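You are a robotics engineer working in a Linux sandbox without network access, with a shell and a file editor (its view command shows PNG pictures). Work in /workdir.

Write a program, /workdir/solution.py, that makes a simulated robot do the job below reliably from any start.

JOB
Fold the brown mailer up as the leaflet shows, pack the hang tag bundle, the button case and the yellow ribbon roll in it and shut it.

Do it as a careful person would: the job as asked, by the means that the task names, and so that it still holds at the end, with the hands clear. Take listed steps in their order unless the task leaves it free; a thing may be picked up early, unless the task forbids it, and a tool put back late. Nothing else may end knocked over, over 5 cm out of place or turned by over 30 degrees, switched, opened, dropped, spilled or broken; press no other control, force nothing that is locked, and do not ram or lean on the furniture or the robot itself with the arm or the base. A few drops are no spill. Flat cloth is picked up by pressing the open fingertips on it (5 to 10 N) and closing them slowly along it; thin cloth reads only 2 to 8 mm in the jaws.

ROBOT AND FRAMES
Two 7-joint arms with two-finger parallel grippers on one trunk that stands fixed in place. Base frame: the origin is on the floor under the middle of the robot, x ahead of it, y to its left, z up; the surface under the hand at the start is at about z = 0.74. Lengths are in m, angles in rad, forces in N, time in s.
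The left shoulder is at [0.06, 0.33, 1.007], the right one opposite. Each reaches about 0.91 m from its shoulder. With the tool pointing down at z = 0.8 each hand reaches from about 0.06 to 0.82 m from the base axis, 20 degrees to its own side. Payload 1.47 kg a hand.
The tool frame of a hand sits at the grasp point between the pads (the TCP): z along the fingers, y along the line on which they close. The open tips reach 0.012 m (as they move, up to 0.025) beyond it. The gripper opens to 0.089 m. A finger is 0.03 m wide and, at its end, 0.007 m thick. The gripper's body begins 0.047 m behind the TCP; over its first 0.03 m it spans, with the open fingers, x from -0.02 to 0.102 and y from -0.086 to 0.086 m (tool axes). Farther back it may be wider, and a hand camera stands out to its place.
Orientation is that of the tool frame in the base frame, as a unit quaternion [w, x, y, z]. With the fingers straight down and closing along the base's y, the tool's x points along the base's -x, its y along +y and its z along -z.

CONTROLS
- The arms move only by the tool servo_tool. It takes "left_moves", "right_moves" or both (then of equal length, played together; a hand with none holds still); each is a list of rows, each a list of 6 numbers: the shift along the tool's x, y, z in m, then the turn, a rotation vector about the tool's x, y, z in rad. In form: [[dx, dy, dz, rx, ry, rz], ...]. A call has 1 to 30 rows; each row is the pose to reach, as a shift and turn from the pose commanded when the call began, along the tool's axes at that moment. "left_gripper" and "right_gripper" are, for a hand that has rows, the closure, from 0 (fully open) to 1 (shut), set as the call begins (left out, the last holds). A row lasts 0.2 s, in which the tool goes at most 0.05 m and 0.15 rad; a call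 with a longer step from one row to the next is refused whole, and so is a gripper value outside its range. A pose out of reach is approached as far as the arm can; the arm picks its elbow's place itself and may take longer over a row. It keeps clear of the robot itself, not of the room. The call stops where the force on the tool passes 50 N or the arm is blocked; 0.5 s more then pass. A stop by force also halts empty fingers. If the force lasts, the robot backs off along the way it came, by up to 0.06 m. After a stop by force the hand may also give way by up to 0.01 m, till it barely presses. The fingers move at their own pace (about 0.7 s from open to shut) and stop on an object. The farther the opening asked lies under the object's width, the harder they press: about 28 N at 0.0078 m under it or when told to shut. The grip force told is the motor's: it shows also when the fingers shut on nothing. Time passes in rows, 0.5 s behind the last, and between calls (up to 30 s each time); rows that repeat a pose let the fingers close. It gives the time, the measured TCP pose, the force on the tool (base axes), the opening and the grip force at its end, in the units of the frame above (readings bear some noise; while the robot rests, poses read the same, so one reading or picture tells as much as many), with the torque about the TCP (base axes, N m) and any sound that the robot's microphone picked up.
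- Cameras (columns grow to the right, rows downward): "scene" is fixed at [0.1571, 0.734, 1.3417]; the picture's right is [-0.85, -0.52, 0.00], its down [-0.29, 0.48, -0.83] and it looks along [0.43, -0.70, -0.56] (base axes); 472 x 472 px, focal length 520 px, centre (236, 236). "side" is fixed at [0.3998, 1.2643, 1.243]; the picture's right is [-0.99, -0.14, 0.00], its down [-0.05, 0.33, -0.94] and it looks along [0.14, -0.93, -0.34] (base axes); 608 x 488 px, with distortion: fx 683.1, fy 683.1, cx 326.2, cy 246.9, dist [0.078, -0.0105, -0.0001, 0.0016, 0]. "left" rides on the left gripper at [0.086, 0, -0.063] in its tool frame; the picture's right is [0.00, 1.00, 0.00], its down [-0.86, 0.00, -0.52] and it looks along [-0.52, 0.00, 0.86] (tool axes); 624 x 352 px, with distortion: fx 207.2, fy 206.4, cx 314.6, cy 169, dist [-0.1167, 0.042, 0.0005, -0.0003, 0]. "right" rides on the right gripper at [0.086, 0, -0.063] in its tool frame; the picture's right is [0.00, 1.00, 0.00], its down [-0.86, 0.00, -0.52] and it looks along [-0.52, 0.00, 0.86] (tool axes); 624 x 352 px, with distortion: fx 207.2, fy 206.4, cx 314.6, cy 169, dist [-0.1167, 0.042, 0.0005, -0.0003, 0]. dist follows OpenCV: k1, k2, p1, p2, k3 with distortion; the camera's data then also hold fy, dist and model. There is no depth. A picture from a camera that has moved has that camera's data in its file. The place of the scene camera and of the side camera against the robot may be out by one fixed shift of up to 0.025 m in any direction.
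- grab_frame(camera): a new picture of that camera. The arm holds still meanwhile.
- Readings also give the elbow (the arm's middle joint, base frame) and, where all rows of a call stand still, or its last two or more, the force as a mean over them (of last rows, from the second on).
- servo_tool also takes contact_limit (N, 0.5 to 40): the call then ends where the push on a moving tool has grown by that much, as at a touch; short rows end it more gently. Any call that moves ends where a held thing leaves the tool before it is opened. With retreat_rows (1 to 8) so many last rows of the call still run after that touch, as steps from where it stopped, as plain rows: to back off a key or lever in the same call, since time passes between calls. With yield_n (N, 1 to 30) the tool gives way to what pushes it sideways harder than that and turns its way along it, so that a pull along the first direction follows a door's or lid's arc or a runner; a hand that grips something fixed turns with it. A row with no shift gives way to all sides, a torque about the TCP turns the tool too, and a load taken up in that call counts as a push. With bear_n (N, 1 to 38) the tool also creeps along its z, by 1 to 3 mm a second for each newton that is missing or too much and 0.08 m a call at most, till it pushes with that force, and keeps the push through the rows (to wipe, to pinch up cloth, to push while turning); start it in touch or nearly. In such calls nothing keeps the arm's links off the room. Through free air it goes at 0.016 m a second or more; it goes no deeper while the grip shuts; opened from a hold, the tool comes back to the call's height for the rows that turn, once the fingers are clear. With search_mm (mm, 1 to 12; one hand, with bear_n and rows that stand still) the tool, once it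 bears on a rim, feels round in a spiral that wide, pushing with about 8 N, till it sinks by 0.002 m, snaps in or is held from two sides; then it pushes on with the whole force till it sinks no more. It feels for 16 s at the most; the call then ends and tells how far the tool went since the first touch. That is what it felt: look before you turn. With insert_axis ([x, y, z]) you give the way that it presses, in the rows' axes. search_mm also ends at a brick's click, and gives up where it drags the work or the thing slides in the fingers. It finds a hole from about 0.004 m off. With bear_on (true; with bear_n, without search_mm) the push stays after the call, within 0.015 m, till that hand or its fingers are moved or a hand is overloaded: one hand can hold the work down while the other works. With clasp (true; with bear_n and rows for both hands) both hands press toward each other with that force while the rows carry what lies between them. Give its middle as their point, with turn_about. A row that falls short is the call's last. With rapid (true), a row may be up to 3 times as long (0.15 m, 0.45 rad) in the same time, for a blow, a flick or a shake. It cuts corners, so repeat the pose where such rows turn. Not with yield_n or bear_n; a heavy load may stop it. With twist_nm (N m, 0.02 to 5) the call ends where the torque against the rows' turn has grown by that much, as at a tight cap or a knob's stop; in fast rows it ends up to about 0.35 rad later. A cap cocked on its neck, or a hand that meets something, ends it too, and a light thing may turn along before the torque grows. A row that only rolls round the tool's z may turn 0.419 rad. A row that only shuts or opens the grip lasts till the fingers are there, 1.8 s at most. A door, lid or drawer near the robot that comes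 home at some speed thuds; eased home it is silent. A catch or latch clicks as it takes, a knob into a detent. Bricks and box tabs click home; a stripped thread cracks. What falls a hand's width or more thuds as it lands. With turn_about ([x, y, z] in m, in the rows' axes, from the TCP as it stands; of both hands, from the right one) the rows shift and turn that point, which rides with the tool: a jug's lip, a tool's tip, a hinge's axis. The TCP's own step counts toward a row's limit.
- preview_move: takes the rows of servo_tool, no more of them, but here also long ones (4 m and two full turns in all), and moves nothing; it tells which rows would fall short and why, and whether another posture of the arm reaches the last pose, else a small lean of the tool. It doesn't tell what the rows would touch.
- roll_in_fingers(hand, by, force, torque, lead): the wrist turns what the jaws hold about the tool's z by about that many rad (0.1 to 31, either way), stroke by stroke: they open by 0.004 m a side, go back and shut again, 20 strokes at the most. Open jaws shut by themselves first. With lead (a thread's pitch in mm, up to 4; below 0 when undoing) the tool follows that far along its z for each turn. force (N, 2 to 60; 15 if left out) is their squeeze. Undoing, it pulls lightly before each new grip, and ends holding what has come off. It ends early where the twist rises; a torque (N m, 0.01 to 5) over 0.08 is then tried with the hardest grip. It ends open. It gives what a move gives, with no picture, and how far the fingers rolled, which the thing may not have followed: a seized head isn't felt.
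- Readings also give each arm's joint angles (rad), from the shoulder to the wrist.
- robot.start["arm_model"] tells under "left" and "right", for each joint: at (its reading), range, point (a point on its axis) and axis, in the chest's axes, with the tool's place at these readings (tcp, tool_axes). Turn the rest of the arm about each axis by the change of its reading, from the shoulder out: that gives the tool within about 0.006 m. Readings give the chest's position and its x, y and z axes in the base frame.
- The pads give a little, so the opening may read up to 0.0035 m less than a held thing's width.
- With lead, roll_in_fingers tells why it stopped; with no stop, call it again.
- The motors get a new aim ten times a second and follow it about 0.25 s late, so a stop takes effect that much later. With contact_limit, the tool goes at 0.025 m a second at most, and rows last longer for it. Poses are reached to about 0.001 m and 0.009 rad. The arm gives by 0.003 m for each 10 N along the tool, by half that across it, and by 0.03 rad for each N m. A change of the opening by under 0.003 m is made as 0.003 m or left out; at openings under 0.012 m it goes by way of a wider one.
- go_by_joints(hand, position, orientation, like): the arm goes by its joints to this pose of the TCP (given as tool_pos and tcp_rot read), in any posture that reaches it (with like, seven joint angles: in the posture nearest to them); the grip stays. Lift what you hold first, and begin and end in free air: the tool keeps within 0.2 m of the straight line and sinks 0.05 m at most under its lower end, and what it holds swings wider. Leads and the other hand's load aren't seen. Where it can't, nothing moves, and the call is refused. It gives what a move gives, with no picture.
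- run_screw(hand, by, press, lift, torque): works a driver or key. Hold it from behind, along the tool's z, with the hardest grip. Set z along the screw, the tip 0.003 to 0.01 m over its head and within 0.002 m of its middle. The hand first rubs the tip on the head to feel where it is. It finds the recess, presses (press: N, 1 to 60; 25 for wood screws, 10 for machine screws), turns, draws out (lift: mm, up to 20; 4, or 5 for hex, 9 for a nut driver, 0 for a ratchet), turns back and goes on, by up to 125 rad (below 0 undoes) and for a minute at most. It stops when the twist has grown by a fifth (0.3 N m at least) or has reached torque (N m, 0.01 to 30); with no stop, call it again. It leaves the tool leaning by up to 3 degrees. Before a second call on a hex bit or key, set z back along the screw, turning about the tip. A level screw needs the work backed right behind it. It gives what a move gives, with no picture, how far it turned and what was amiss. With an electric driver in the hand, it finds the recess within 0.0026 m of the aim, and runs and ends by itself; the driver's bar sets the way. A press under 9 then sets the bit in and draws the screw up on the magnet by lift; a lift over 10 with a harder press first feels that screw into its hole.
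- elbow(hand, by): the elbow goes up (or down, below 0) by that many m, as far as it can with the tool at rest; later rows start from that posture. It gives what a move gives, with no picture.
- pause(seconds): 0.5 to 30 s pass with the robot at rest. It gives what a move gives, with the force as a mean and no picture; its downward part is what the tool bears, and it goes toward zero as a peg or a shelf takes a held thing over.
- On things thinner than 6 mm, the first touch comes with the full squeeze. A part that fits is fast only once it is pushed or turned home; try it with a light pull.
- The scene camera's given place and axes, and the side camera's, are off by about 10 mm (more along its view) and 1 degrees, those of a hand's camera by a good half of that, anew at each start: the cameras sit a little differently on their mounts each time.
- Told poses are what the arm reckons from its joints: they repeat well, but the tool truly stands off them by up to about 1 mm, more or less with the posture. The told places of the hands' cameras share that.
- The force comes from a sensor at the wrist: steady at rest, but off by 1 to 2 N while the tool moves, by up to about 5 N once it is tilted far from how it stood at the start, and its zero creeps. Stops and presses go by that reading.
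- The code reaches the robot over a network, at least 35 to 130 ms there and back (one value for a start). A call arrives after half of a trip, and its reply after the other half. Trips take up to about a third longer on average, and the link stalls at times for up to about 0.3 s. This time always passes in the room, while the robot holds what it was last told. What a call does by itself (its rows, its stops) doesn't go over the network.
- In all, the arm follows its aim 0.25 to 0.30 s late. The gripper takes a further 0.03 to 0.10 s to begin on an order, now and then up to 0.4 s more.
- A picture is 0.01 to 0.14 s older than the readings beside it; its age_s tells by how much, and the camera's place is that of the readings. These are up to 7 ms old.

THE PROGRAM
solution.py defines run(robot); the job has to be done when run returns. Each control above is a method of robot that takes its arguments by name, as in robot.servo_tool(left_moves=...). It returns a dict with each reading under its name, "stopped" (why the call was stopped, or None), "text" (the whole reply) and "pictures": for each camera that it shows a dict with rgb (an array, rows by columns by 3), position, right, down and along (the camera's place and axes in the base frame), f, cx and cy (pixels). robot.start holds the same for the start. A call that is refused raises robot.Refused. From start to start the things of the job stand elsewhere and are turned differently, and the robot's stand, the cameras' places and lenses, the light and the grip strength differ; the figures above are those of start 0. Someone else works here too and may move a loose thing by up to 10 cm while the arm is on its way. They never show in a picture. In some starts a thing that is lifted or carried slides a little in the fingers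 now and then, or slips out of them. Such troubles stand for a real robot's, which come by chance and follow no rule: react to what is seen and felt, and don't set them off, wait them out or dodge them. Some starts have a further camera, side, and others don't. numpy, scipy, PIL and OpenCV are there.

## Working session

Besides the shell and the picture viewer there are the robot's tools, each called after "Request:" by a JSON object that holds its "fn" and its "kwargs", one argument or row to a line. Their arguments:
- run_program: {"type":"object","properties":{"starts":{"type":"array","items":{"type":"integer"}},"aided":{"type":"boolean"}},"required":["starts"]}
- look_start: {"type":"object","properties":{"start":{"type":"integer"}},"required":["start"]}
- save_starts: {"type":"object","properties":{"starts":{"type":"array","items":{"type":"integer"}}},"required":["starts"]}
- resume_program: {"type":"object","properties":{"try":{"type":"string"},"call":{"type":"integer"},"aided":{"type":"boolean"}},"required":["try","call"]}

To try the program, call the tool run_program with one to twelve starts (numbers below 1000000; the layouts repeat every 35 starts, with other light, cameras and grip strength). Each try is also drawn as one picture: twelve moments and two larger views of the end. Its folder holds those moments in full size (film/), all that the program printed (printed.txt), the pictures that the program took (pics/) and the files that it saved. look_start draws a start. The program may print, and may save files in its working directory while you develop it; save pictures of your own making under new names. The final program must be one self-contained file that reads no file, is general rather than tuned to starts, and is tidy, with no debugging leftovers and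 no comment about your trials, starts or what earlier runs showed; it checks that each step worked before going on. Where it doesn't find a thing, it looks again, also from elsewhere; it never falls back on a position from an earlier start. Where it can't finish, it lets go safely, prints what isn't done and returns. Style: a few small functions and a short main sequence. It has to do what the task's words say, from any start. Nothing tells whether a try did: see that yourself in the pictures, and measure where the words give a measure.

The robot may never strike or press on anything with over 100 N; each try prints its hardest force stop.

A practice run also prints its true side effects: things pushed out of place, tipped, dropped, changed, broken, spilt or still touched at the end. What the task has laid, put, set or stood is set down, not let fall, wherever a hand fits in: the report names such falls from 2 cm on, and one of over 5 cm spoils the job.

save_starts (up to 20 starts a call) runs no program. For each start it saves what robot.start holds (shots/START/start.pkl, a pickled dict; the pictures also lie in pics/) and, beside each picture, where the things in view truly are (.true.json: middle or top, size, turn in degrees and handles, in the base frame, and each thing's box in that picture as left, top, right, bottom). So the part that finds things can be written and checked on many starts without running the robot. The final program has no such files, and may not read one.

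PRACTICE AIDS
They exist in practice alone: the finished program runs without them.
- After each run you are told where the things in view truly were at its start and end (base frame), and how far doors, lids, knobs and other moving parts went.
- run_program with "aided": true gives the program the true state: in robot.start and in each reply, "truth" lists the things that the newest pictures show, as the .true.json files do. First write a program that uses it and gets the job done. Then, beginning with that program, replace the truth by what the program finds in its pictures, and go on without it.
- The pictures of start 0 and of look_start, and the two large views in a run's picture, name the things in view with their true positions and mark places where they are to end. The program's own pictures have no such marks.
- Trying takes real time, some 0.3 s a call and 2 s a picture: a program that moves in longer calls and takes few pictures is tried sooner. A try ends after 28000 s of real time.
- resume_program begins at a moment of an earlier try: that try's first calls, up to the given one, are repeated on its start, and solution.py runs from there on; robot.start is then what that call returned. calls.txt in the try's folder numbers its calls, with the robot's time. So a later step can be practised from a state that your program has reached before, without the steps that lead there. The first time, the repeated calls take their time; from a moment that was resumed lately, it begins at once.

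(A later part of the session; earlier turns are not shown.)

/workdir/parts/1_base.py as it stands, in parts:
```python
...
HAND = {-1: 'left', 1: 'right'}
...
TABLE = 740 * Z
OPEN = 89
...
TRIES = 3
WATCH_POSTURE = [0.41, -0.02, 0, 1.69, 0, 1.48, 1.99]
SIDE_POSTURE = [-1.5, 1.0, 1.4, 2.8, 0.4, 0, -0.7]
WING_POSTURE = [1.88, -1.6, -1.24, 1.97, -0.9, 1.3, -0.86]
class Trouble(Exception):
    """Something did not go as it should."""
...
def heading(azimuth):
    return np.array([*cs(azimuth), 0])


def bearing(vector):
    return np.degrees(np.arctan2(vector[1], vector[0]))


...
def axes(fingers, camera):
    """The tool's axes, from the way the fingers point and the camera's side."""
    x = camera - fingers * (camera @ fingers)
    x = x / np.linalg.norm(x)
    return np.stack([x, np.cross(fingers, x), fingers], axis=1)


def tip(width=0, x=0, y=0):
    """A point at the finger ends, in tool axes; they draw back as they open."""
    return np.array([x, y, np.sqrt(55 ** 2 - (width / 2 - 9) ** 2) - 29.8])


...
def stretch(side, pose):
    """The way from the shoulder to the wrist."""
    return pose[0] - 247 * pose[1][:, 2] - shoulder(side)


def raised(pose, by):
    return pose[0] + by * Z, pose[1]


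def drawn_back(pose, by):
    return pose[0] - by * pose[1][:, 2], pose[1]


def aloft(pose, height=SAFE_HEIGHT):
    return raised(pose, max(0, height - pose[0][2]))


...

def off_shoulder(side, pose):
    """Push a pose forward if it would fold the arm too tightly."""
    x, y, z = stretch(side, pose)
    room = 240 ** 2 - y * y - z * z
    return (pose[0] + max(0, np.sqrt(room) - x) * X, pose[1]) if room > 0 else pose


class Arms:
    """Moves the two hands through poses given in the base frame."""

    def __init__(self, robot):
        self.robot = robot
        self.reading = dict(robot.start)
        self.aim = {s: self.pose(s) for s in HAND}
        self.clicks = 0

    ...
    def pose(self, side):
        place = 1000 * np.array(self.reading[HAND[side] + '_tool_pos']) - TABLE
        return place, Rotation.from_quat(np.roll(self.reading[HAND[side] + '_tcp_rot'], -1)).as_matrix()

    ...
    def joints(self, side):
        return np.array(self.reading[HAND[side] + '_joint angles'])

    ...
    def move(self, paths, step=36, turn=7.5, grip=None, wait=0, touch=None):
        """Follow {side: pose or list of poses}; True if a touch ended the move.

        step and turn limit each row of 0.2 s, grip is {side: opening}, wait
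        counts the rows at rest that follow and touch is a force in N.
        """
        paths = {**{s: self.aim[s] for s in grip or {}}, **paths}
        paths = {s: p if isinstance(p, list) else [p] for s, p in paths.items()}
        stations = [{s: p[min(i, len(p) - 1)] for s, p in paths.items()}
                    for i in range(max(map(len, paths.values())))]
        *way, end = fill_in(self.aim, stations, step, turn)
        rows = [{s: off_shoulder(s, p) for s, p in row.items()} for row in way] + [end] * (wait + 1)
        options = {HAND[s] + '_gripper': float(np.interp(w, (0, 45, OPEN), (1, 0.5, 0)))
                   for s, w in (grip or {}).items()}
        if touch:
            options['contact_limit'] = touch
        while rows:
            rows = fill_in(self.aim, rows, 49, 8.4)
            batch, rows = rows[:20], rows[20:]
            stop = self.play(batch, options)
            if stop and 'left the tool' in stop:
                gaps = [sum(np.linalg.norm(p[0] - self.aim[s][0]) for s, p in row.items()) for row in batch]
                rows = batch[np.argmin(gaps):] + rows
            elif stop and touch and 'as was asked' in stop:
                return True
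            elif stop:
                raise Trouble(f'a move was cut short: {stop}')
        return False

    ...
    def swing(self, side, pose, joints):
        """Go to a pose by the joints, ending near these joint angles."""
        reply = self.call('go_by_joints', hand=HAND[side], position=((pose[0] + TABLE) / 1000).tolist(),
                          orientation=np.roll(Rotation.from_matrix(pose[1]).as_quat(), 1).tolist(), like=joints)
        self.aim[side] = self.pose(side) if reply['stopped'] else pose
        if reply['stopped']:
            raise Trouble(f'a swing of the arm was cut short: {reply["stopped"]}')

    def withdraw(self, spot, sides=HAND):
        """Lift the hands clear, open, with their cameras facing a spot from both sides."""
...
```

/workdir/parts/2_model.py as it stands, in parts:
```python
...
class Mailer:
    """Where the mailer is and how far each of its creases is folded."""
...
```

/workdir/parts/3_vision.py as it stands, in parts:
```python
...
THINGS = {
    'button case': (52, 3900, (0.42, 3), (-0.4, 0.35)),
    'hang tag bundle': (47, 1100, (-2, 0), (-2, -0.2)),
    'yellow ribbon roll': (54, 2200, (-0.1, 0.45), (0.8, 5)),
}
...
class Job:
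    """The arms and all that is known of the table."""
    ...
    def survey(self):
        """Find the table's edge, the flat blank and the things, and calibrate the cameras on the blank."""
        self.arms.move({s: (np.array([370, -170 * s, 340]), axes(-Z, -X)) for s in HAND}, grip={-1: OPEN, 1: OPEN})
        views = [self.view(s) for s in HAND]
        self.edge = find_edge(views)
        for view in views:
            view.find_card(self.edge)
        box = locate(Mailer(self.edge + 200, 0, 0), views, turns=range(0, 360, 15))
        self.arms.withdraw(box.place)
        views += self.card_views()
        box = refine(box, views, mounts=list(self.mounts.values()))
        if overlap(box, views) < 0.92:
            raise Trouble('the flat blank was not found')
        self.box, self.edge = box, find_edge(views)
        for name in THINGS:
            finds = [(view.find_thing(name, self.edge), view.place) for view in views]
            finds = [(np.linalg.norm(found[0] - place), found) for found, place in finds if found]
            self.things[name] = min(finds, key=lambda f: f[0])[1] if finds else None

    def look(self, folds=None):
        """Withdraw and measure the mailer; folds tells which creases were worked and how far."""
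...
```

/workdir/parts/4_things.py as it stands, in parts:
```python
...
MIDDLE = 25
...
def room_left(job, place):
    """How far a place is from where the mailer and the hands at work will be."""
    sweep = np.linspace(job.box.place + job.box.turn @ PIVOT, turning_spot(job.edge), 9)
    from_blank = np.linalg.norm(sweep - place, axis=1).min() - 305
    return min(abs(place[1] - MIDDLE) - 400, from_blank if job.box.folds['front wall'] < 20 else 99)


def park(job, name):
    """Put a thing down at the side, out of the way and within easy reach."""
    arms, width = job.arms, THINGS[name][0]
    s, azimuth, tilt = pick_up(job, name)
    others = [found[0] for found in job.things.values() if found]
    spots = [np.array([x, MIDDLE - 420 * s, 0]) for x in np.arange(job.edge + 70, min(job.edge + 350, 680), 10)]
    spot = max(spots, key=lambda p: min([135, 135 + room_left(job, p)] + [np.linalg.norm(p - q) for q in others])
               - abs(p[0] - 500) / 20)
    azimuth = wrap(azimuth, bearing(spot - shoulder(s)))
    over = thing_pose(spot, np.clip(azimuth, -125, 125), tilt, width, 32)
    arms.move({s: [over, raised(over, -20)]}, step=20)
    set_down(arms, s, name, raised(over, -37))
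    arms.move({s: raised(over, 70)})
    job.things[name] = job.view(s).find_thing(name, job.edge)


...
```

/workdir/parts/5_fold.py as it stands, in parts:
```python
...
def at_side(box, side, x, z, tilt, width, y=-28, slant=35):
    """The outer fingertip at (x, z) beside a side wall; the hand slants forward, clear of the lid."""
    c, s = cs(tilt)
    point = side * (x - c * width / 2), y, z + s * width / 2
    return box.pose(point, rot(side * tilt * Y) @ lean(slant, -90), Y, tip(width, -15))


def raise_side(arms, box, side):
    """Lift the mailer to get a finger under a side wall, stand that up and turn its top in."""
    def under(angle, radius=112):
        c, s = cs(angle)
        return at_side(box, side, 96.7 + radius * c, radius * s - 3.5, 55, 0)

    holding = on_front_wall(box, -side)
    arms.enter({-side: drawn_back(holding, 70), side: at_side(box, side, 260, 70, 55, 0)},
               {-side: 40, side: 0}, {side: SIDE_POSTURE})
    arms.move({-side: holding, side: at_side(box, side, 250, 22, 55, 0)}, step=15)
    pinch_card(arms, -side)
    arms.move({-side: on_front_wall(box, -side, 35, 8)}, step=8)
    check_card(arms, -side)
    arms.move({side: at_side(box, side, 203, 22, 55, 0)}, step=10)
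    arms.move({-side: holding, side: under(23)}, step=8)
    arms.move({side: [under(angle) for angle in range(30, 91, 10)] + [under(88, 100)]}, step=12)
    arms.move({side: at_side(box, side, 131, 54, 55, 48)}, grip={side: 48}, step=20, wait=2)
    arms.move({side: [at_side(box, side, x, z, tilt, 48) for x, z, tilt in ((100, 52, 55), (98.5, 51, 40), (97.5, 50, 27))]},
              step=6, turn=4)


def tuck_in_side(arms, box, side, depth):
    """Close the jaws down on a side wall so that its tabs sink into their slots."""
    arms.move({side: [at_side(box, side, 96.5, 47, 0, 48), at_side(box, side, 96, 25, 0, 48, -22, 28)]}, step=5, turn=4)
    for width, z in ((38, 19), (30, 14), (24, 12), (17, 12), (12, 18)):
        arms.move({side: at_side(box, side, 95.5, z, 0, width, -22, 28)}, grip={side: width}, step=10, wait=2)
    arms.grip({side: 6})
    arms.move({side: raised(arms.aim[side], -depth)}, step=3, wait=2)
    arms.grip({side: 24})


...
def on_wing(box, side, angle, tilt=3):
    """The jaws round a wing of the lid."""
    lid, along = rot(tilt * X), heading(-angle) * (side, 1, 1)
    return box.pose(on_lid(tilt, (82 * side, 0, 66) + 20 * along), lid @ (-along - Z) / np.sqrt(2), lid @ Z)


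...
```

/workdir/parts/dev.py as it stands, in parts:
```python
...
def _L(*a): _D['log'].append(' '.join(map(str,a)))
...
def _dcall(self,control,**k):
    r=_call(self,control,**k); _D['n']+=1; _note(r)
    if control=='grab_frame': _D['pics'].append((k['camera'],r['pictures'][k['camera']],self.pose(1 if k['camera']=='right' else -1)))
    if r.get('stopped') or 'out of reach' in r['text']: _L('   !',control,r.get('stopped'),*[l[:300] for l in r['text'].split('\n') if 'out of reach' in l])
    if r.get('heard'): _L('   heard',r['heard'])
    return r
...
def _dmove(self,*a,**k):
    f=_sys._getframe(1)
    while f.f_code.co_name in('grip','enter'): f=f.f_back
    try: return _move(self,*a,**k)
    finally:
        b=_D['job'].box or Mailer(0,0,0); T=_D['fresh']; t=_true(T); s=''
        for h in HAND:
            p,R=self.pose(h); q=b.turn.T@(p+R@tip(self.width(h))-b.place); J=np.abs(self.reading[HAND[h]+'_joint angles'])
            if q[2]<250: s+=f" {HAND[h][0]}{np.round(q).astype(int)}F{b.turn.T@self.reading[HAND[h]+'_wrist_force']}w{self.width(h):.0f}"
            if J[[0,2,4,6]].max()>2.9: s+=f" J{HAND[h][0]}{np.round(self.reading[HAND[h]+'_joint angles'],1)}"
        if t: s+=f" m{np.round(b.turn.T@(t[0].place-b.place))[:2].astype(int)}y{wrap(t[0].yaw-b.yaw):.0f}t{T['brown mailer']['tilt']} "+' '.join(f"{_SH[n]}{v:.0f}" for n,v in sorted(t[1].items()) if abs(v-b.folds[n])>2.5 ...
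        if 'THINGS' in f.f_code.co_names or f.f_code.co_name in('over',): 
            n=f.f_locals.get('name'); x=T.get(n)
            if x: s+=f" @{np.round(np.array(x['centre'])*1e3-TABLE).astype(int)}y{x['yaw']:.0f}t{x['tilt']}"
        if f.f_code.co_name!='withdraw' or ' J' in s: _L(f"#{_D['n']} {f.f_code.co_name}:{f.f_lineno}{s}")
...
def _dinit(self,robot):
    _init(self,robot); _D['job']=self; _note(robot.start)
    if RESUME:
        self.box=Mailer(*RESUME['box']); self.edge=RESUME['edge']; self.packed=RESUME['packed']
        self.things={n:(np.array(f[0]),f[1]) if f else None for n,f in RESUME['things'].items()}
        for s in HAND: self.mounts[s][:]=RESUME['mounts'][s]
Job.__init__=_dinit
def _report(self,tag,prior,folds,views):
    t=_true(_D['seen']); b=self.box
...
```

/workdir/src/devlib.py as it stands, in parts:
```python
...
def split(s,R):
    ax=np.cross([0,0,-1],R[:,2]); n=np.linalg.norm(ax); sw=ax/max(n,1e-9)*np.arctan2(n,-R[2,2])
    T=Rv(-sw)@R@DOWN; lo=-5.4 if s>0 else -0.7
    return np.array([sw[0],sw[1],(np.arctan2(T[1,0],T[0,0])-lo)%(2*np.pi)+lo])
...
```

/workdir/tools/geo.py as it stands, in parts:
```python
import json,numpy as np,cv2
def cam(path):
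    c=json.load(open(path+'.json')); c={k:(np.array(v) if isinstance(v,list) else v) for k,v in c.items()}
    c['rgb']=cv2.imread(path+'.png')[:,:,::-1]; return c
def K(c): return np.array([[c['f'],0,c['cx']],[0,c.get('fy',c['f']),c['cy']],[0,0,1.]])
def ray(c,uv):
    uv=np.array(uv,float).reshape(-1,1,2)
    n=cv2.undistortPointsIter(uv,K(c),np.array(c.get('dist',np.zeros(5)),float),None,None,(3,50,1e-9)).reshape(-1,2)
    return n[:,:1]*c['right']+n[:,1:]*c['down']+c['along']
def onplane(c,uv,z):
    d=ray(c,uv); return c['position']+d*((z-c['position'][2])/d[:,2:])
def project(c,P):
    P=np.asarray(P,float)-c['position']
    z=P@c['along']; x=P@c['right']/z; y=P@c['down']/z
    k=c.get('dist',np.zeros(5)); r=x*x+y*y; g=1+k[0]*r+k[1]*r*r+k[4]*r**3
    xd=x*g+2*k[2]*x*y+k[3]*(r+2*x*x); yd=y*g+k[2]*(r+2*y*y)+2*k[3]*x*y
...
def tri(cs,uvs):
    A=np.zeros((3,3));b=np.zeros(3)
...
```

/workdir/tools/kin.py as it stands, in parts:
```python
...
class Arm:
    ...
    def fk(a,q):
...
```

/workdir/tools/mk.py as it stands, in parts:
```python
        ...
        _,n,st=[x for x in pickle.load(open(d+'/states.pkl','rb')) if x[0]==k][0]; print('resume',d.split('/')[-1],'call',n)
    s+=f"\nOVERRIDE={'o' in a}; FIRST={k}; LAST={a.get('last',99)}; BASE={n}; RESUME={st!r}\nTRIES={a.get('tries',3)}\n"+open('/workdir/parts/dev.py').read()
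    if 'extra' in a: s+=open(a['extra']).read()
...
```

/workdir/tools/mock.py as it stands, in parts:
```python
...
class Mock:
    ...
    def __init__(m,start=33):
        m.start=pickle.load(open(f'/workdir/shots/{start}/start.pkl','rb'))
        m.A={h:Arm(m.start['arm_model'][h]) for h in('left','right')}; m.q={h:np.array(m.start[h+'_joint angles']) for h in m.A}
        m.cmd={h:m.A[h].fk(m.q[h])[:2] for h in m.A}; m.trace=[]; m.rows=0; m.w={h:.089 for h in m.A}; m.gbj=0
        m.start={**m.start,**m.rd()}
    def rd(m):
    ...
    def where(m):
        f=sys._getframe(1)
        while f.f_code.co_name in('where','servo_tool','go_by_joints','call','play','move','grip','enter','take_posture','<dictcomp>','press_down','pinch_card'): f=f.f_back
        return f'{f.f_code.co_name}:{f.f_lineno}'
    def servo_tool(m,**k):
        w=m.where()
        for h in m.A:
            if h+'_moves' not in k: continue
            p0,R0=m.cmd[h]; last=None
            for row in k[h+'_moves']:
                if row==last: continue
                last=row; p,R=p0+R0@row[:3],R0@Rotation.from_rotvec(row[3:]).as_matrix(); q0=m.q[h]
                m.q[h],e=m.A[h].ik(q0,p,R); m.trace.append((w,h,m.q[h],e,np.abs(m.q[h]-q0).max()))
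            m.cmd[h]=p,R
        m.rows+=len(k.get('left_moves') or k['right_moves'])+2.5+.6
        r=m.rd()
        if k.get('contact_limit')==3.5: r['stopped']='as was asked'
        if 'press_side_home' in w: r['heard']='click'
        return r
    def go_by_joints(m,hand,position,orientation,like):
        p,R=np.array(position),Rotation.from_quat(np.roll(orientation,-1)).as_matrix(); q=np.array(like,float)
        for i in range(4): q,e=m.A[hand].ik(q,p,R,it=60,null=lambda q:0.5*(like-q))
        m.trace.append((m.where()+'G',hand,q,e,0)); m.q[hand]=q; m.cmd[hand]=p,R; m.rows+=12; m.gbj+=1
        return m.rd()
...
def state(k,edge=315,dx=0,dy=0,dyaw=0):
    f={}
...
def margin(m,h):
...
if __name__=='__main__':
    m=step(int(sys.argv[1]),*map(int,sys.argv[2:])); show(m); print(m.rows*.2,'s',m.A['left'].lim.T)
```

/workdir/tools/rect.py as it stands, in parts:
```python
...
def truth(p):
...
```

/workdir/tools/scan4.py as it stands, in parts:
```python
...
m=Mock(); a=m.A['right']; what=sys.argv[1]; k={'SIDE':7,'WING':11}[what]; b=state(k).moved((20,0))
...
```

```bash
cd /workdir/tools; python3 scan4.py SIDE 50,55,70,80 | sed 's/r: //g;s/raise_side/rs/g;s/tuck_in_side/ti/g;s/press_side_home/ph/g'; sed -i 's/^SIDE_POSTURE = .*/SIDE_POSTURE = [-2.1, 1.1, 2.1, 2.7, -0.2, 0.3, 0.4]/' ../parts/1_base.py
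python3 - <<'E'
s=open('mock.py').read()
s=s.replace("        m.trace.append((m.where()+'G'","""        q0=m.q[hand]; P=[m.A[hand].fk(q0+t*(q-q0)) for t in np.linspace(0,1,21)]; T=np.array([x[0] for x in P])*1e3-TABLE
        low=min((x[0]+x[1]@c)[2] for x in P for c in np.array([(0,.05,.025),(0,-.05,.025),(.11,0,-.06),(0,.09,-.06),(0,-.09,-.06)]))*1e3-740
        m.swings.append(f'{hand} {m.where()} {T[0].round()}->{T[10].round()}->{T[-1].round()} low{low:.0f} dq{np.abs(q-q0).max():.1f}')
        m.trace.append((m.where()+'G'""").replace("m.gbj=0","m.gbj=0; m.swings=[]").replace("'take_posture',","'swing',").replace("m.trace=[]; m.rows=0\n","m.trace=[]; m.rows=0; m.swings=[]\n").replace("print(m.rows*.2,'s',m.A['left'].lim.T)","print(m.rows*.2,'s',*m.swings,sep='\\n')")
s=s.replace("            if h+'_moves' not in k: continue\n","            if h+'_moves' not in k: continue\n            if h+'_gripper' in k: m.w[h]=.089*(1-k[h+'_gripper'])\n")
open('mock.py','w').write(s)
E
python3 mock.py 7 | grep -v "^l "; python3 mock.py 11 | tail -5
```

```text
50 | [-2.23  0.95  2.23  2.72  0.25  0.32  0.07] | j4 0.28@rs:955 dq0.13@rs:947 elb z324 y280 | j4 0.13@rs:947 dq0.19@rs:947 elb z276 y267 | j4 0.44@rs:947 dq0.15@ph:978 elb z309 y259
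55 | [-2.17  1.02  2.15  2.72 -0.01  0.31  0.26] | j4 0.28@rs:955 dq0.14@ph:975 elb z332 y258 | j4 0.13@rs:947 dq0.19@rs:947 elb z305 y252 | j4 0.44@rs:947 dq0.14@ph:978 elb z325 y234
70 | [-2.04  1.23  1.98  2.69 -0.63  0.39  0.71] | j4 0.32@rs:955 dq0.18@ti:963 elb z319 y229 | j4 0.19@rs:947 dq0.20@rs:947 elb z370 y219 | j4 0.49@rs:955 dq0.29@ti:963 elb z347 y187
80 | [-1.96  1.38  1.94  2.65 -0.91  0.5   0.9 ] | j2 0.21@rs:957 dq0.13@rs:953 elb z165 y314 | j4 0.26@rs:947 dq0.31@rs:947 elb z362 y210 | j4 0.52@rs:955 dq0.48@ti:963 elb z353 y180
80 | [ 1.18 -1.38 -1.2   2.65 -0.91  0.5   0.9 ] | j2 0.17@rs:957 dq0.13@rs:953 elb z165 y314 | j1 0.00@rs:957 dq0.31@rs:947 ERR0.073 elb z301 y297 | j1 0.00@rs:957 dq0.25@ti:963 ERR0.032 elb z353 y284
r raise_side:947G        [-2.21  1.13  2.14  2.77 -0.21  0.35  0.42] sw61 dq0.00 
r raise_side:947         [-1.73  1.12  1.19  2.87 -0.37 -0.23 -0.14] sw64 dq0.15 
r raise_side:949         [-1.58  1.23  1.    2.82 -0.39 -0.34 -0.24] sw68 dq0.04 
r raise_side:953         [-1.36  1.24  0.99  2.82 -0.31 -0.54 -0.23] sw69 dq0.04 
r raise_side:954         [-1.37  1.18  1.06  2.85 -0.28 -0.54 -0.18] sw67 dq0.02 
r raise_side:955         [-0.97  1.02  1.26  2.84  0.01 -0.81  0.03] sw58 dq0.05 
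r raise_side:956         [-1.    1.09  1.17  2.83 -0.08 -0.8  -0.03] sw61 dq0.05 
r raise_side:957         [-0.37  0.56  1.16  2.65  0.72 -0.74 -0.12] sw30 dq0.10 
r tuck_in_side:963       [ 0.2   0.69  0.84  2.06  1.69 -0.85 -1.12] sw28 dq0.11 
r tuck_in_side:965       [ 0.17  0.66  0.83  2.13  1.65 -0.81 -1.08] sw27 dq0.02 
r tuck_in_side:966       [ 0.17  0.66  0.83  2.13  1.65 -0.81 -1.08] sw27 dq0.00 
r tuck_in_side:967       [ 0.19  0.68  0.81  2.13  1.62 -0.81 -1.04] sw27 dq0.01 
r tuck_in_side:968       [ 0.19  0.68  0.81  2.13  1.62 -0.81 -1.04] sw27 dq0.00 
r press_side_home:975    [ 0.07  0.48  0.99  2.14  1.91 -0.85 -1.26] sw23 dq0.10 
r press_side_home:976    [ 0.06  0.65  0.94  1.93  1.91 -0.89 -1.44] sw30 dq0.03 
r press_side_home:977    [ 0.08  0.67  0.92  1.95  1.87 -0.87 -1.4 ] sw30 dq0.01 
r press_side_home:978    [-0.02  0.45  1.06  2.13  2.03 -0.85 -1.39] sw23 dq0.12 
r withdraw:232           [-0.25  0.35  1.36  1.58  2.4  -1.32 -1.94] sw24 dq0.13 
r withdraw:237G          [ 0.44  0.01  0.03  1.64 -0.    1.48  2.03] sw0 dq0.00 
r withdraw:239           [ 0.44  0.01  0.03  1.64 -0.    1.48  2.03] sw0 dq0.00 
69.82000000000002
s
right raise_side:947 [ 490. -115.  360.]->[ 455. -190.   66.]->[ 460. -258.  320.] low39 dq2.6
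right withdraw:237 [430. -75. 350.]->[612. 101. 532.]->[ 490. -115.  360.] low327 dq4.0
s
left fold_wings:1066 [490. 165. 360.]->[437. 283. 556.]->[559. 250. 320.] low300 dq2.8
right fold_wings:1066 [ 490. -115.  360.]->[ 441. -246.  567.]->[ 559. -200.  320.] low300 dq2.8
right withdraw:237 [ 456. -175.  350.]->[ 406. -215.  460.]->[ 490. -115.  360.] low330 dq1.6
left withdraw:237 [490. 165. 360.]->[442. 187. 471.]->[490. 165. 360.] low335 dq1.8
```

```bash
cd /workdir && python3 - <<'E'
p='parts/3_vision.py'; s=open(p).read()
s=s.replace("""        self.arms.move({s: (np.array([370, -170 * s, 340]), axes(-Z, -X)) for s in HAND}, grip={-1: OPEN, 1: OPEN})
""","""        for s in HAND:
            self.arms.swing(s, (np.array([370, -170 * s, 340]), axes(-Z, -X)), SURVEY_POSTURE)
""")
open(p,'w').write(s)
p='parts/1_base.py'; s=open(p).read()
s=s.replace("WATCH_POSTURE = ","SURVEY_POSTURE = [0.47, -0.45, 0, 2.15, 0, 1.45, -2.67]\nWATCH_POSTURE = ",1)
open(p,'w').write(s)
p='parts/dev.py'; s=open(p).read()
s=s.replace("    if r.get('heard')","    if control=='go_by_joints': _L('   swing',k['hand'],np.round(r[k['hand']+'_joint angles'],1),r['clock'])\n    if r.get('heard')")
s=s.replace("if J[[0,2,4,6]].max()>2.9:","if J[[0,2,3,4,6]].max()>2.95 or J[1]>1.95:")
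open(p,'w').write(s)
E
cat > exp/x2.py <<'E'
def _run(robot):
    job=Job(robot); arms=job.arms; b=Mailer(490,25,-90)
    def T(tag,f,*a):
        t=arms.reading['clock']
        try: f(*a)
        except Trouble: pass
        print(tag,round(arms.reading['clock']-t,1),*[np.round(arms.joints(s),1) for s in HAND])
    for s in HAND: T('survey',arms.swing,s,(np.array([370, -170 * s, 340]), axes(-Z, -X)), SURVEY_POSTURE)
    T('watch',arms.withdraw,b.place)
    for s in HAND:
        T('side',arms.swing,s,aloft(at_side(b,s,260,70,55,0),320),SIDE_POSTURE)
        T('down',arms.move,{s:[raised(at_side(b,s,x,z,t,w),30) for x,z,t,w in((260,70,55,0),(131,54,55,48),(97,50,27,48),(96,47,0,48))]})
        T('watch',arms.withdraw,b.place)
    for s in HAND: T('wing',arms.swing,s,aloft(drawn_back(on_wing(b,s,0,0),150),320),WING_POSTURE)
    T('watch',arms.withdraw,b.place)
E
tools/mk.py o extra=exp/x2.py
```

```text
(no output)
```

Request:
{"fn": "run_program", "kwargs": {
  "starts": [26]
}}

```text
start 26: the program ran to its end; ended at 74 s after 21 calls; force stops 0; side effects: none; picture: runs/051_start26/film.png
truly, at the start (base frame, m): brown mailer middle [0.595, 0.131, 0.741], turned -81.0 degrees; hang tag bundle middle [0.807, -0.036, 0.748], turned 131.0 degrees; brown mailer inside top [0.599, 0.132, 0.743], turned -81.0 degrees; button case middle [0.539, 0.463, 0.748], turned -161.0 degrees; yellow ribbon roll middle [0.586, -0.235, 0.748], turned -123.0 degrees; brown mailer right front ear middle [0.526, 0.002, 0.741], turned to -0.0 degrees (shut 90.0, open 0.0); brown mailer right inner wall middle [0.626, -0.06, 0.741], turned to 0.0 degrees (shut 90.0, open 0.0); brown mailer right wall top middle [0.621, -0.027, 0.741], turned to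 0.0 degrees (shut 90.0, open 0.0); brown mailer right outer wall middle [0.615, 0.008, 0.741], turned to -0.0 degrees (shut 90.0, open 0.0); brown mailer front wall middle [0.506, 0.117, 0.741], turned to 0.0 degrees (shut 90.0, open 0.0); brown mailer left front ear middle [0.489, 0.232, 0.741], turned to -0.0 degrees (shut 90.0, open 0.0); brown mailer left inner wall middle [0.564, 0.323, 0.741], turned to 0.0 degrees (shut 90.0, open 0.0); brown mailer left wall top middle [0.57, 0.289, 0.741], turned to 0.0 degrees (shut 90.0, open 0.0); brown mailer left outer wall middle [0.575, 0.255, 0.741], turned to -0.0 degrees (shut 90.0, open 0.0); brown mailer right back ear middle [0.702, 0.031, 0.741], turned to 0.0 degrees (shut 90.0, open 0.0); brown mailer left back ear middle [0.665, 0.26, 0.741], turned to 0.0 degrees (shut 90.0, open 0.0)
truly, at the end (base frame, m): brown mailer middle [0.595, 0.131, 0.741], turned -81.0 degrees; hang tag bundle middle [0.807, -0.036, 0.748], turned 131.0 degrees; brown mailer inside top [0.599, 0.132, 0.743], turned -81.0 degrees; button case middle [0.539, 0.463, 0.748], turned -161.0 degrees; yellow ribbon roll middle [0.586, -0.235, 0.748], turned -123.0 degrees; brown mailer front wall middle [0.506, 0.117, 0.741], turned to 0.0 degrees (shut 90.0, open 0.0); brown mailer left front ear middle [0.489, 0.232, 0.741], turned to -0.0 degrees (shut 90.0, open 0.0); brown mailer right front ear middle [0.526, 0.002, 0.741], turned to -0.0 degrees (shut 90.0, open 0.0); brown mailer left outer wall middle [0.575, 0.255, 0.741], turned to -0.0 degrees (shut 90.0, open 0.0); brown mailer right inner wall middle [0.626, -0.06, 0.741], turned to 0.0 degrees (shut 90.0, open 0.0); brown mailer left wall top middle [0.57, 0.289, 0.741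], turned to 0.0 degrees (shut 90.0, open 0.0); brown mailer right wall top middle [0.621, -0.027, 0.741], turned to 0.0 degrees (shut 90.0, open 0.0); brown mailer right outer wall middle [0.615, 0.008, 0.741], turned to -0.0 degrees (shut 90.0, open 0.0); brown mailer left inner wall middle [0.564, 0.323, 0.741], turned to 0.0 degrees (shut 90.0, open 0.0); brown mailer back wall middle [0.685, 0.146, 0.741], turned to -0.0 degrees (shut 90.0, open 0.0); brown mailer left back ear middle [0.665, 0.26, 0.741], turned to 0.0 degrees (shut 90.0, open 0.0)
truly, parts that move: brown mailer right front ear turns from 90 (shut) to 0 (open) degrees: -0 at the start, -0 to -0 on the way, -0 at the end; brown mailer right inner wall turns from 90 (shut) to 0 (open) degrees: 0 at the start, 0 to 0 on the way, 0 at the end; brown mailer right wall top turns from 90 (shut) to 0 (open) degrees: 0 at the start, 0 to 0 on the way, 0 at the end; brown mailer right outer wall turns from 90 (shut) to 0 (open) degrees: -0 at the start, -0 to -0 on the way, -0 at the end; brown mailer front wall turns from 90 (shut) to 0 (open) degrees: 0 at the start, 0 to 0 on the way, 0 at the end; brown mailer left front ear turns from 90 (shut) to 0 (open) degrees: -0 at the start, -0 to -0 on the way, -0 at the end; brown mailer left inner wall turns from 90 (shut) to 0 (open) degrees: 0 at the start, 0 to 0 on the way, 0 at the end; brown mailer left wall top turns from 90 (shut) to 0 (open) degrees: 0 at the start, 0 to 0 on the way, 0 at the end
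survey 6.9 [ 0.5 -0.4  0.   2.1  0.   1.4 -2.7] [ 0.5 -0.   0.1  2.   0.   1.2 -2.6]
survey 1.4 [ 0.5 -0.4  0.   2.1  0.   1.4 -2.7] [ 0.5 -0.4 -0.   2.1  0.   1.4 -2.7]
watch 11.5 [ 0.3 -0.1  0.1  1.7  0.   1.5  1.9] [ 0.1  0.   0.4  1.6 -0.   1.5  2. ]
side 3.8 [-2.3  1.2  2.1  2.7 -0.3  0.5  0.4] [ 0.1  0.   0.4  1.6 -0.   1.5  2. ]
down 4.8 [ 0.2  0.4  0.7  2.3  1.7 -0.7 -1. ] [ 0.1  0.   0.4  1.6 -0.   1.5  2. ]
watch 8.6 [ 0.1 -0.1  0.2  1.7  0.   1.5  1.9] [ 0.1  0.   0.4  1.6 -0.   1.5  2. ]
side 3.6 [ 0.1 -0.1  0.2  1.7  0.   1.5  1.9] [-2.2  1.1  2.1  2.8 -0.2  0.3  0.4]
down 4.6 [ 0.1 -0.1  0.2  1.7  0.   1.5  1.9] [ 0.3  0.5  0.7  2.2  1.7 -0.8 -1. ]
watch 8.2 [ 0.1 -0.1  0.2  1.7  0.   1.5  1.9] [ 0.1  0.   0.4  1.6 -0.   1.5  2. ]
wing 3.9 [ 1.9 -1.5 -1.2  1.8 -0.7  1.4 -0.9] [ 0.1  0.   0.4  1.6 -0.   1.5  2. ]
wing 4.2 [ 1.9 -1.5 -1.2  1.8 -0.7  1.4 -0.9] [ 2.  -1.4 -1.2  1.9 -0.8  1.3 -0.8]
watch 12.7 [ 0.5 -0.1 -0.1  1.7 -0.   1.5  1.9] [ 0.9  0.  -0.5  1.6  0.   1.5  2. ]
```

```bash
cd /workdir && python3 - <<'E'
p='parts/1_base.py'; s=open(p).read()
a=s.index("def off_shoulder("); b=s.index("class Arms:")
s=s[:a]+'''def within_reach(side, pose):
    """Shift a pose sideways if the arm would be folded too tightly or stretched too far."""
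    x, y, z = stretch(side, pose)
    too_near = np.sqrt(max(0, 245 ** 2 - y * y - z * z)) - x
    too_far = np.hypot(x, y) - np.sqrt(702 ** 2 - z * z)
    return pose[0] + max(0, too_near) * X - max(0, too_far) * heading(bearing((x, y))), pose[1]


'''+s[b:]
s=s.replace("off_shoulder(s, p)","within_reach(s, p)")
open(p,'w').write(s)
E
cd tools; cat > scan5.py <<'E'
import mock; from mock import *; from scan3 import elb
from rect import truth
E={0:365,1:365,2:415,3:365,4:315,5:265,6:265,7:265,8:315,9:365,10:315,11:415,12:265,13:315,14:265,15:265,16:365,17:315,18:365,19:315,20:315,21:315,22:365,23:265,24:315,25:265,26:415,27:315,28:315,29:315,30:365,31:365,32:465,33:315,34:365}
W={}
class V:
    def find_thing(v,name,*a): return W[name]
Job.view=lambda self,s:V()
_pick=pick_up;_set=set_down; G={}
def pick(job,name):
    r=_pick(job,name); G[name]=W[name][1]-r[1]; return r
def setd(arms,s,name,floor):
    _set(arms,s,name,floor); W[name]=(floor[0]+floor[1]@tip(50))*(1,1,0),G[name]+bearing(floor[1][:,0])
mock.pick_up=pick; mock.set_down=setd; mock.is_packed=lambda *a:True
_ti=Trouble.__init__
def ti(self,*a): print('   TROUBLE',*a)
Trouble.__init__=ti
for i in (map(int,sys.argv[1].split(',')) if len(sys.argv)>1 else range(35)):
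    T={}
    for p in glob.glob(f'../shots/{i}/pics/*.true.json'): T.update(truth(p[:-10]))
    t=T['brown mailer']; m=Mock(i); job=Job(m); job.edge=E[i]; job.box=Mailer(t['centre'][0]*1e3,t['centre'][1]*1e3,t['yaw'])
    for n in THINGS: W[n]=job.things[n]=(np.r_[np.array(T[n]['centre'][:2])*1e3,0],T[n]['yaw'])
    for s in HAND: job.arms.swing(s,(np.array([370,-170*s,340]),axes(-Z,-X)),SURVEY_POSTURE)
    job.arms.withdraw(job.box.place); out=[]
    for tag,f in(('clear',clear_table),('drag',drag_to_edge),('pack',pack)):
        m.trace=[]; m.rows=0
        if tag=='pack': job.box=state(9,E[i]); job.look()
        f(job)
        for h in('left','right'):
            x=margin(m,h)
            if x!='-' and (float(x.split()[2].split('@')[0])<0.2 or 'ERR' in x or float(x.split('dq')[1][:4])>.3): out.append(tag+' '+x)
        out.append(f'{m.rows*.2:.0f}s')
    print(i,*out,sep=' | ')
E
python3 scan5.py
```

```text
0 | 63s | 26s | 126s
1 | 69s | 22s | 123s
2 | 57s | 22s | 124s
3 | 84s | 28s | 127s
4 | 63s | drag l: j4 0.16@drag_to_edge:770 dq0.19@withdraw:234 | 31s | 124s
5 | 89s | 24s | 123s
6 | 66s | 63s | 124s
7 | 53s | 27s | 121s
8 | 95s | drag l: j4 0.16@drag_to_edge:770 dq0.19@withdraw:234 | 21s | 124s
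9 | 96s | 59s | 122s
10 | 89s | drag l: j4 0.16@drag_to_edge:770 dq0.19@withdraw:234 | 31s | 124s
11 | 79s | 79s | 122s
12 | 84s | 27s | 126s
13 | 86s | drag l: j7 0.13@drag_to_edge:768 dq0.14@withdraw:234 | 63s | 122s
14 | clear l: j4 0.40@pick_up:607 dq0.44@park:650 | 93s | 25s | 124s
15 | 105s | 22s | 122s
16 | 33s | 22s | 125s
17 | 67s | drag l: j4 0.16@drag_to_edge:770 dq0.20@withdraw:234 | 34s | 123s
18 | 91s | 28s | 127s
19 | 92s | drag l: j4 0.16@drag_to_edge:770 dq0.19@withdraw:234 | 30s | 124s
20 | 61s | drag l: j4 0.16@drag_to_edge:770 dq0.19@withdraw:234 | 22s | 122s
21 | 72s | 56s | 125s
22 | 66s | 82s | 123s
23 | 100s | 27s | 122s
24 | 85s | drag l: j4 0.16@drag_to_edge:770 dq0.19@withdraw:234 | 20s | 122s
25 | 62s | 27s | 121s
26 | 70s | 27s | 123s
27 | 90s | drag l: j4 0.16@drag_to_edge:770 dq0.19@withdraw:234 | 22s | 125s
28 | 89s | drag l: j4 0.16@drag_to_edge:770 dq0.19@withdraw:234 | 25s | 125s
29 | 61s | drag l: j4 0.16@drag_to_edge:770 dq0.19@withdraw:234 | 23s | 122s
30 | 55s | 23s | 125s
31 | 91s | 23s | 121s
   TROUBLE the things could not be moved asideTraceback (most recent call last):
  File "/workdir/tools/scan5.py", line 27, in <module>
    f(job)
    ~^^^^^
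  File "<string>", line 667, in clear_table
mock.Trouble: the things could not be moved aside
```

```bash
cd /workdir && python3 - <<'E'
p='parts/4_things.py'; s=open(p).read()
s=s.replace("""    spots = [np.array([x, MIDDLE - 420 * s, 0]) for x in np.arange(job.edge + 70, min(job.edge + 350, 680), 10)]
    spot = max(spots, key=lambda p: min([135, 135 + room_left(job, p)] + [np.linalg.norm(p - q) for q in others])
               - abs(p[0] - 500) / 20)
""","""    spots = [np.array([x, MIDDLE - y * s, 0])
             for x, y in product(np.arange(job.edge + 60, min(job.edge + 350, 690), 10), (415, 440, 465))]

    def merit(spot):
        clearance = min([130] + [np.linalg.norm(spot - other) for other in others])
        return clearance + 10 * min(0, room_left(job, spot)) - (abs(spot[0] - 500) + abs(spot[1])) / 20

    spot = max(spots, key=merit)
""")
open(p,'w').write(s)
E
cd tools; python3 - <<'E'
s=open('scan5.py').read()
s=s.replace("    print(i,*out","    if len(sys.argv)>1: print(job.edge,t['centre'],[np.round(T[n]['centre'][:2],2) for n in THINGS],P)\n    print(i,*out").replace("        f(job)\n","        f(job)\n        if tag=='clear': P=[W[n][0][:2].round() for n in THINGS]\n")
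open('scan5.py','w').write(s)
E
python3 scan5.py 32,33,34,26,31,2,11,15
```

```text
465 [0.578, -0.109, 0.741] [array([0.65, 0.26]), array([ 0.73, -0.41]), array([ 0.83, -0.36])] [array([525., 440.]), array([ 726., -414.]), array([ 525., -415.])]
32 | 59s | 26s | 124s
315 [0.428, -0.004, 0.741] [array([0.5 , 0.42]), array([ 0.49, -0.32]), array([ 0.59, -0.22])] [array([498., 416.]), array([ 495., -390.]), array([ 625., -390.])]
33 | 52s | drag l: j4 0.16@drag_to_edge:775 dq0.19@withdraw:234 | 22s | 127s
365 [0.488, 0.146, 0.741] [array([0.57, 0.51]), array([ 0.75, -0.07]), array([ 0.59, -0.18])] [array([572., 506.]), array([ 625., -390.]), array([ 495., -390.])]
34 | 63s | 23s | 124s
415 [0.595, 0.131, 0.741] [array([0.54, 0.46]), array([ 0.81, -0.04]), array([ 0.59, -0.24])] [array([539., 463.]), array([675., 465.]), array([ 495., -390.])]
26 | 70s | 27s | 123s
365 [0.481, 0.101, 0.741] [array([0.71, 0.39]), array([ 0.75, -0.13]), array([ 0.56, -0.29])] [array([495., 440.]), array([ 625., -390.]), array([ 495., -390.])]
31 | 91s | 23s | 121s
415 [0.513, 0.078, 0.741] [array([0.53, 0.43]), array([ 0.55, -0.26]), array([ 0.66, -0.16])] [array([530., 430.]), array([ 495., -390.]), array([ 625., -390.])]
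2 | 56s | 22s | 124s
415 [0.678, -0.028, 0.741] [array([0.75, 0.3 ]), array([ 0.54, -0.35]), array([ 0.66, -0.36])] [array([495., 440.]), array([ 495., -390.]), array([ 665., -390.])]
11 | 78s | 79s | 122s
265 [0.369, 0.089, 0.741] [array([0.66, 0.4 ]), array([ 0.73, -0.18]), array([ 0.72, -0.01])] [array([495., 440.]), array([ 495., -390.]), array([ 365., -390.])]
15 | 105s | 22s | 122s
```

```bash
cd /workdir && python3 - <<'E'
import sys,glob; sys.path.insert(0,'tools')
from rect import truth
import collections
c=collections.Counter()
for i in range(35):
    T={}
    for p in glob.glob(f'shots/{i}/pics/*.true.json'): T.update(truth(p[:-10]))
    c.update(n for n in T if not n.startswith('brown mailer'))
print(c)
import cv2,numpy as np
ims=[cv2.resize(cv2.imread(glob.glob(f'shots/{i}/pics/*scene.png')[0]),(228,228),interpolation=cv2.INTER_AREA) for i in range(35)]
for i,m in enumerate(ims): cv2.putText(m,str(i),(3,15),0,.5,(0,0,255),2)
cv2.imwrite('view/a.png',np.vstack([np.hstack(ims[r*7:r*7+7]) for r in range(5)]))
E
tools/mk.py o tries=1
```

```text
Counter({'hang tag bundle': 35, 'button case': 35, 'yellow ribbon roll': 35})
```

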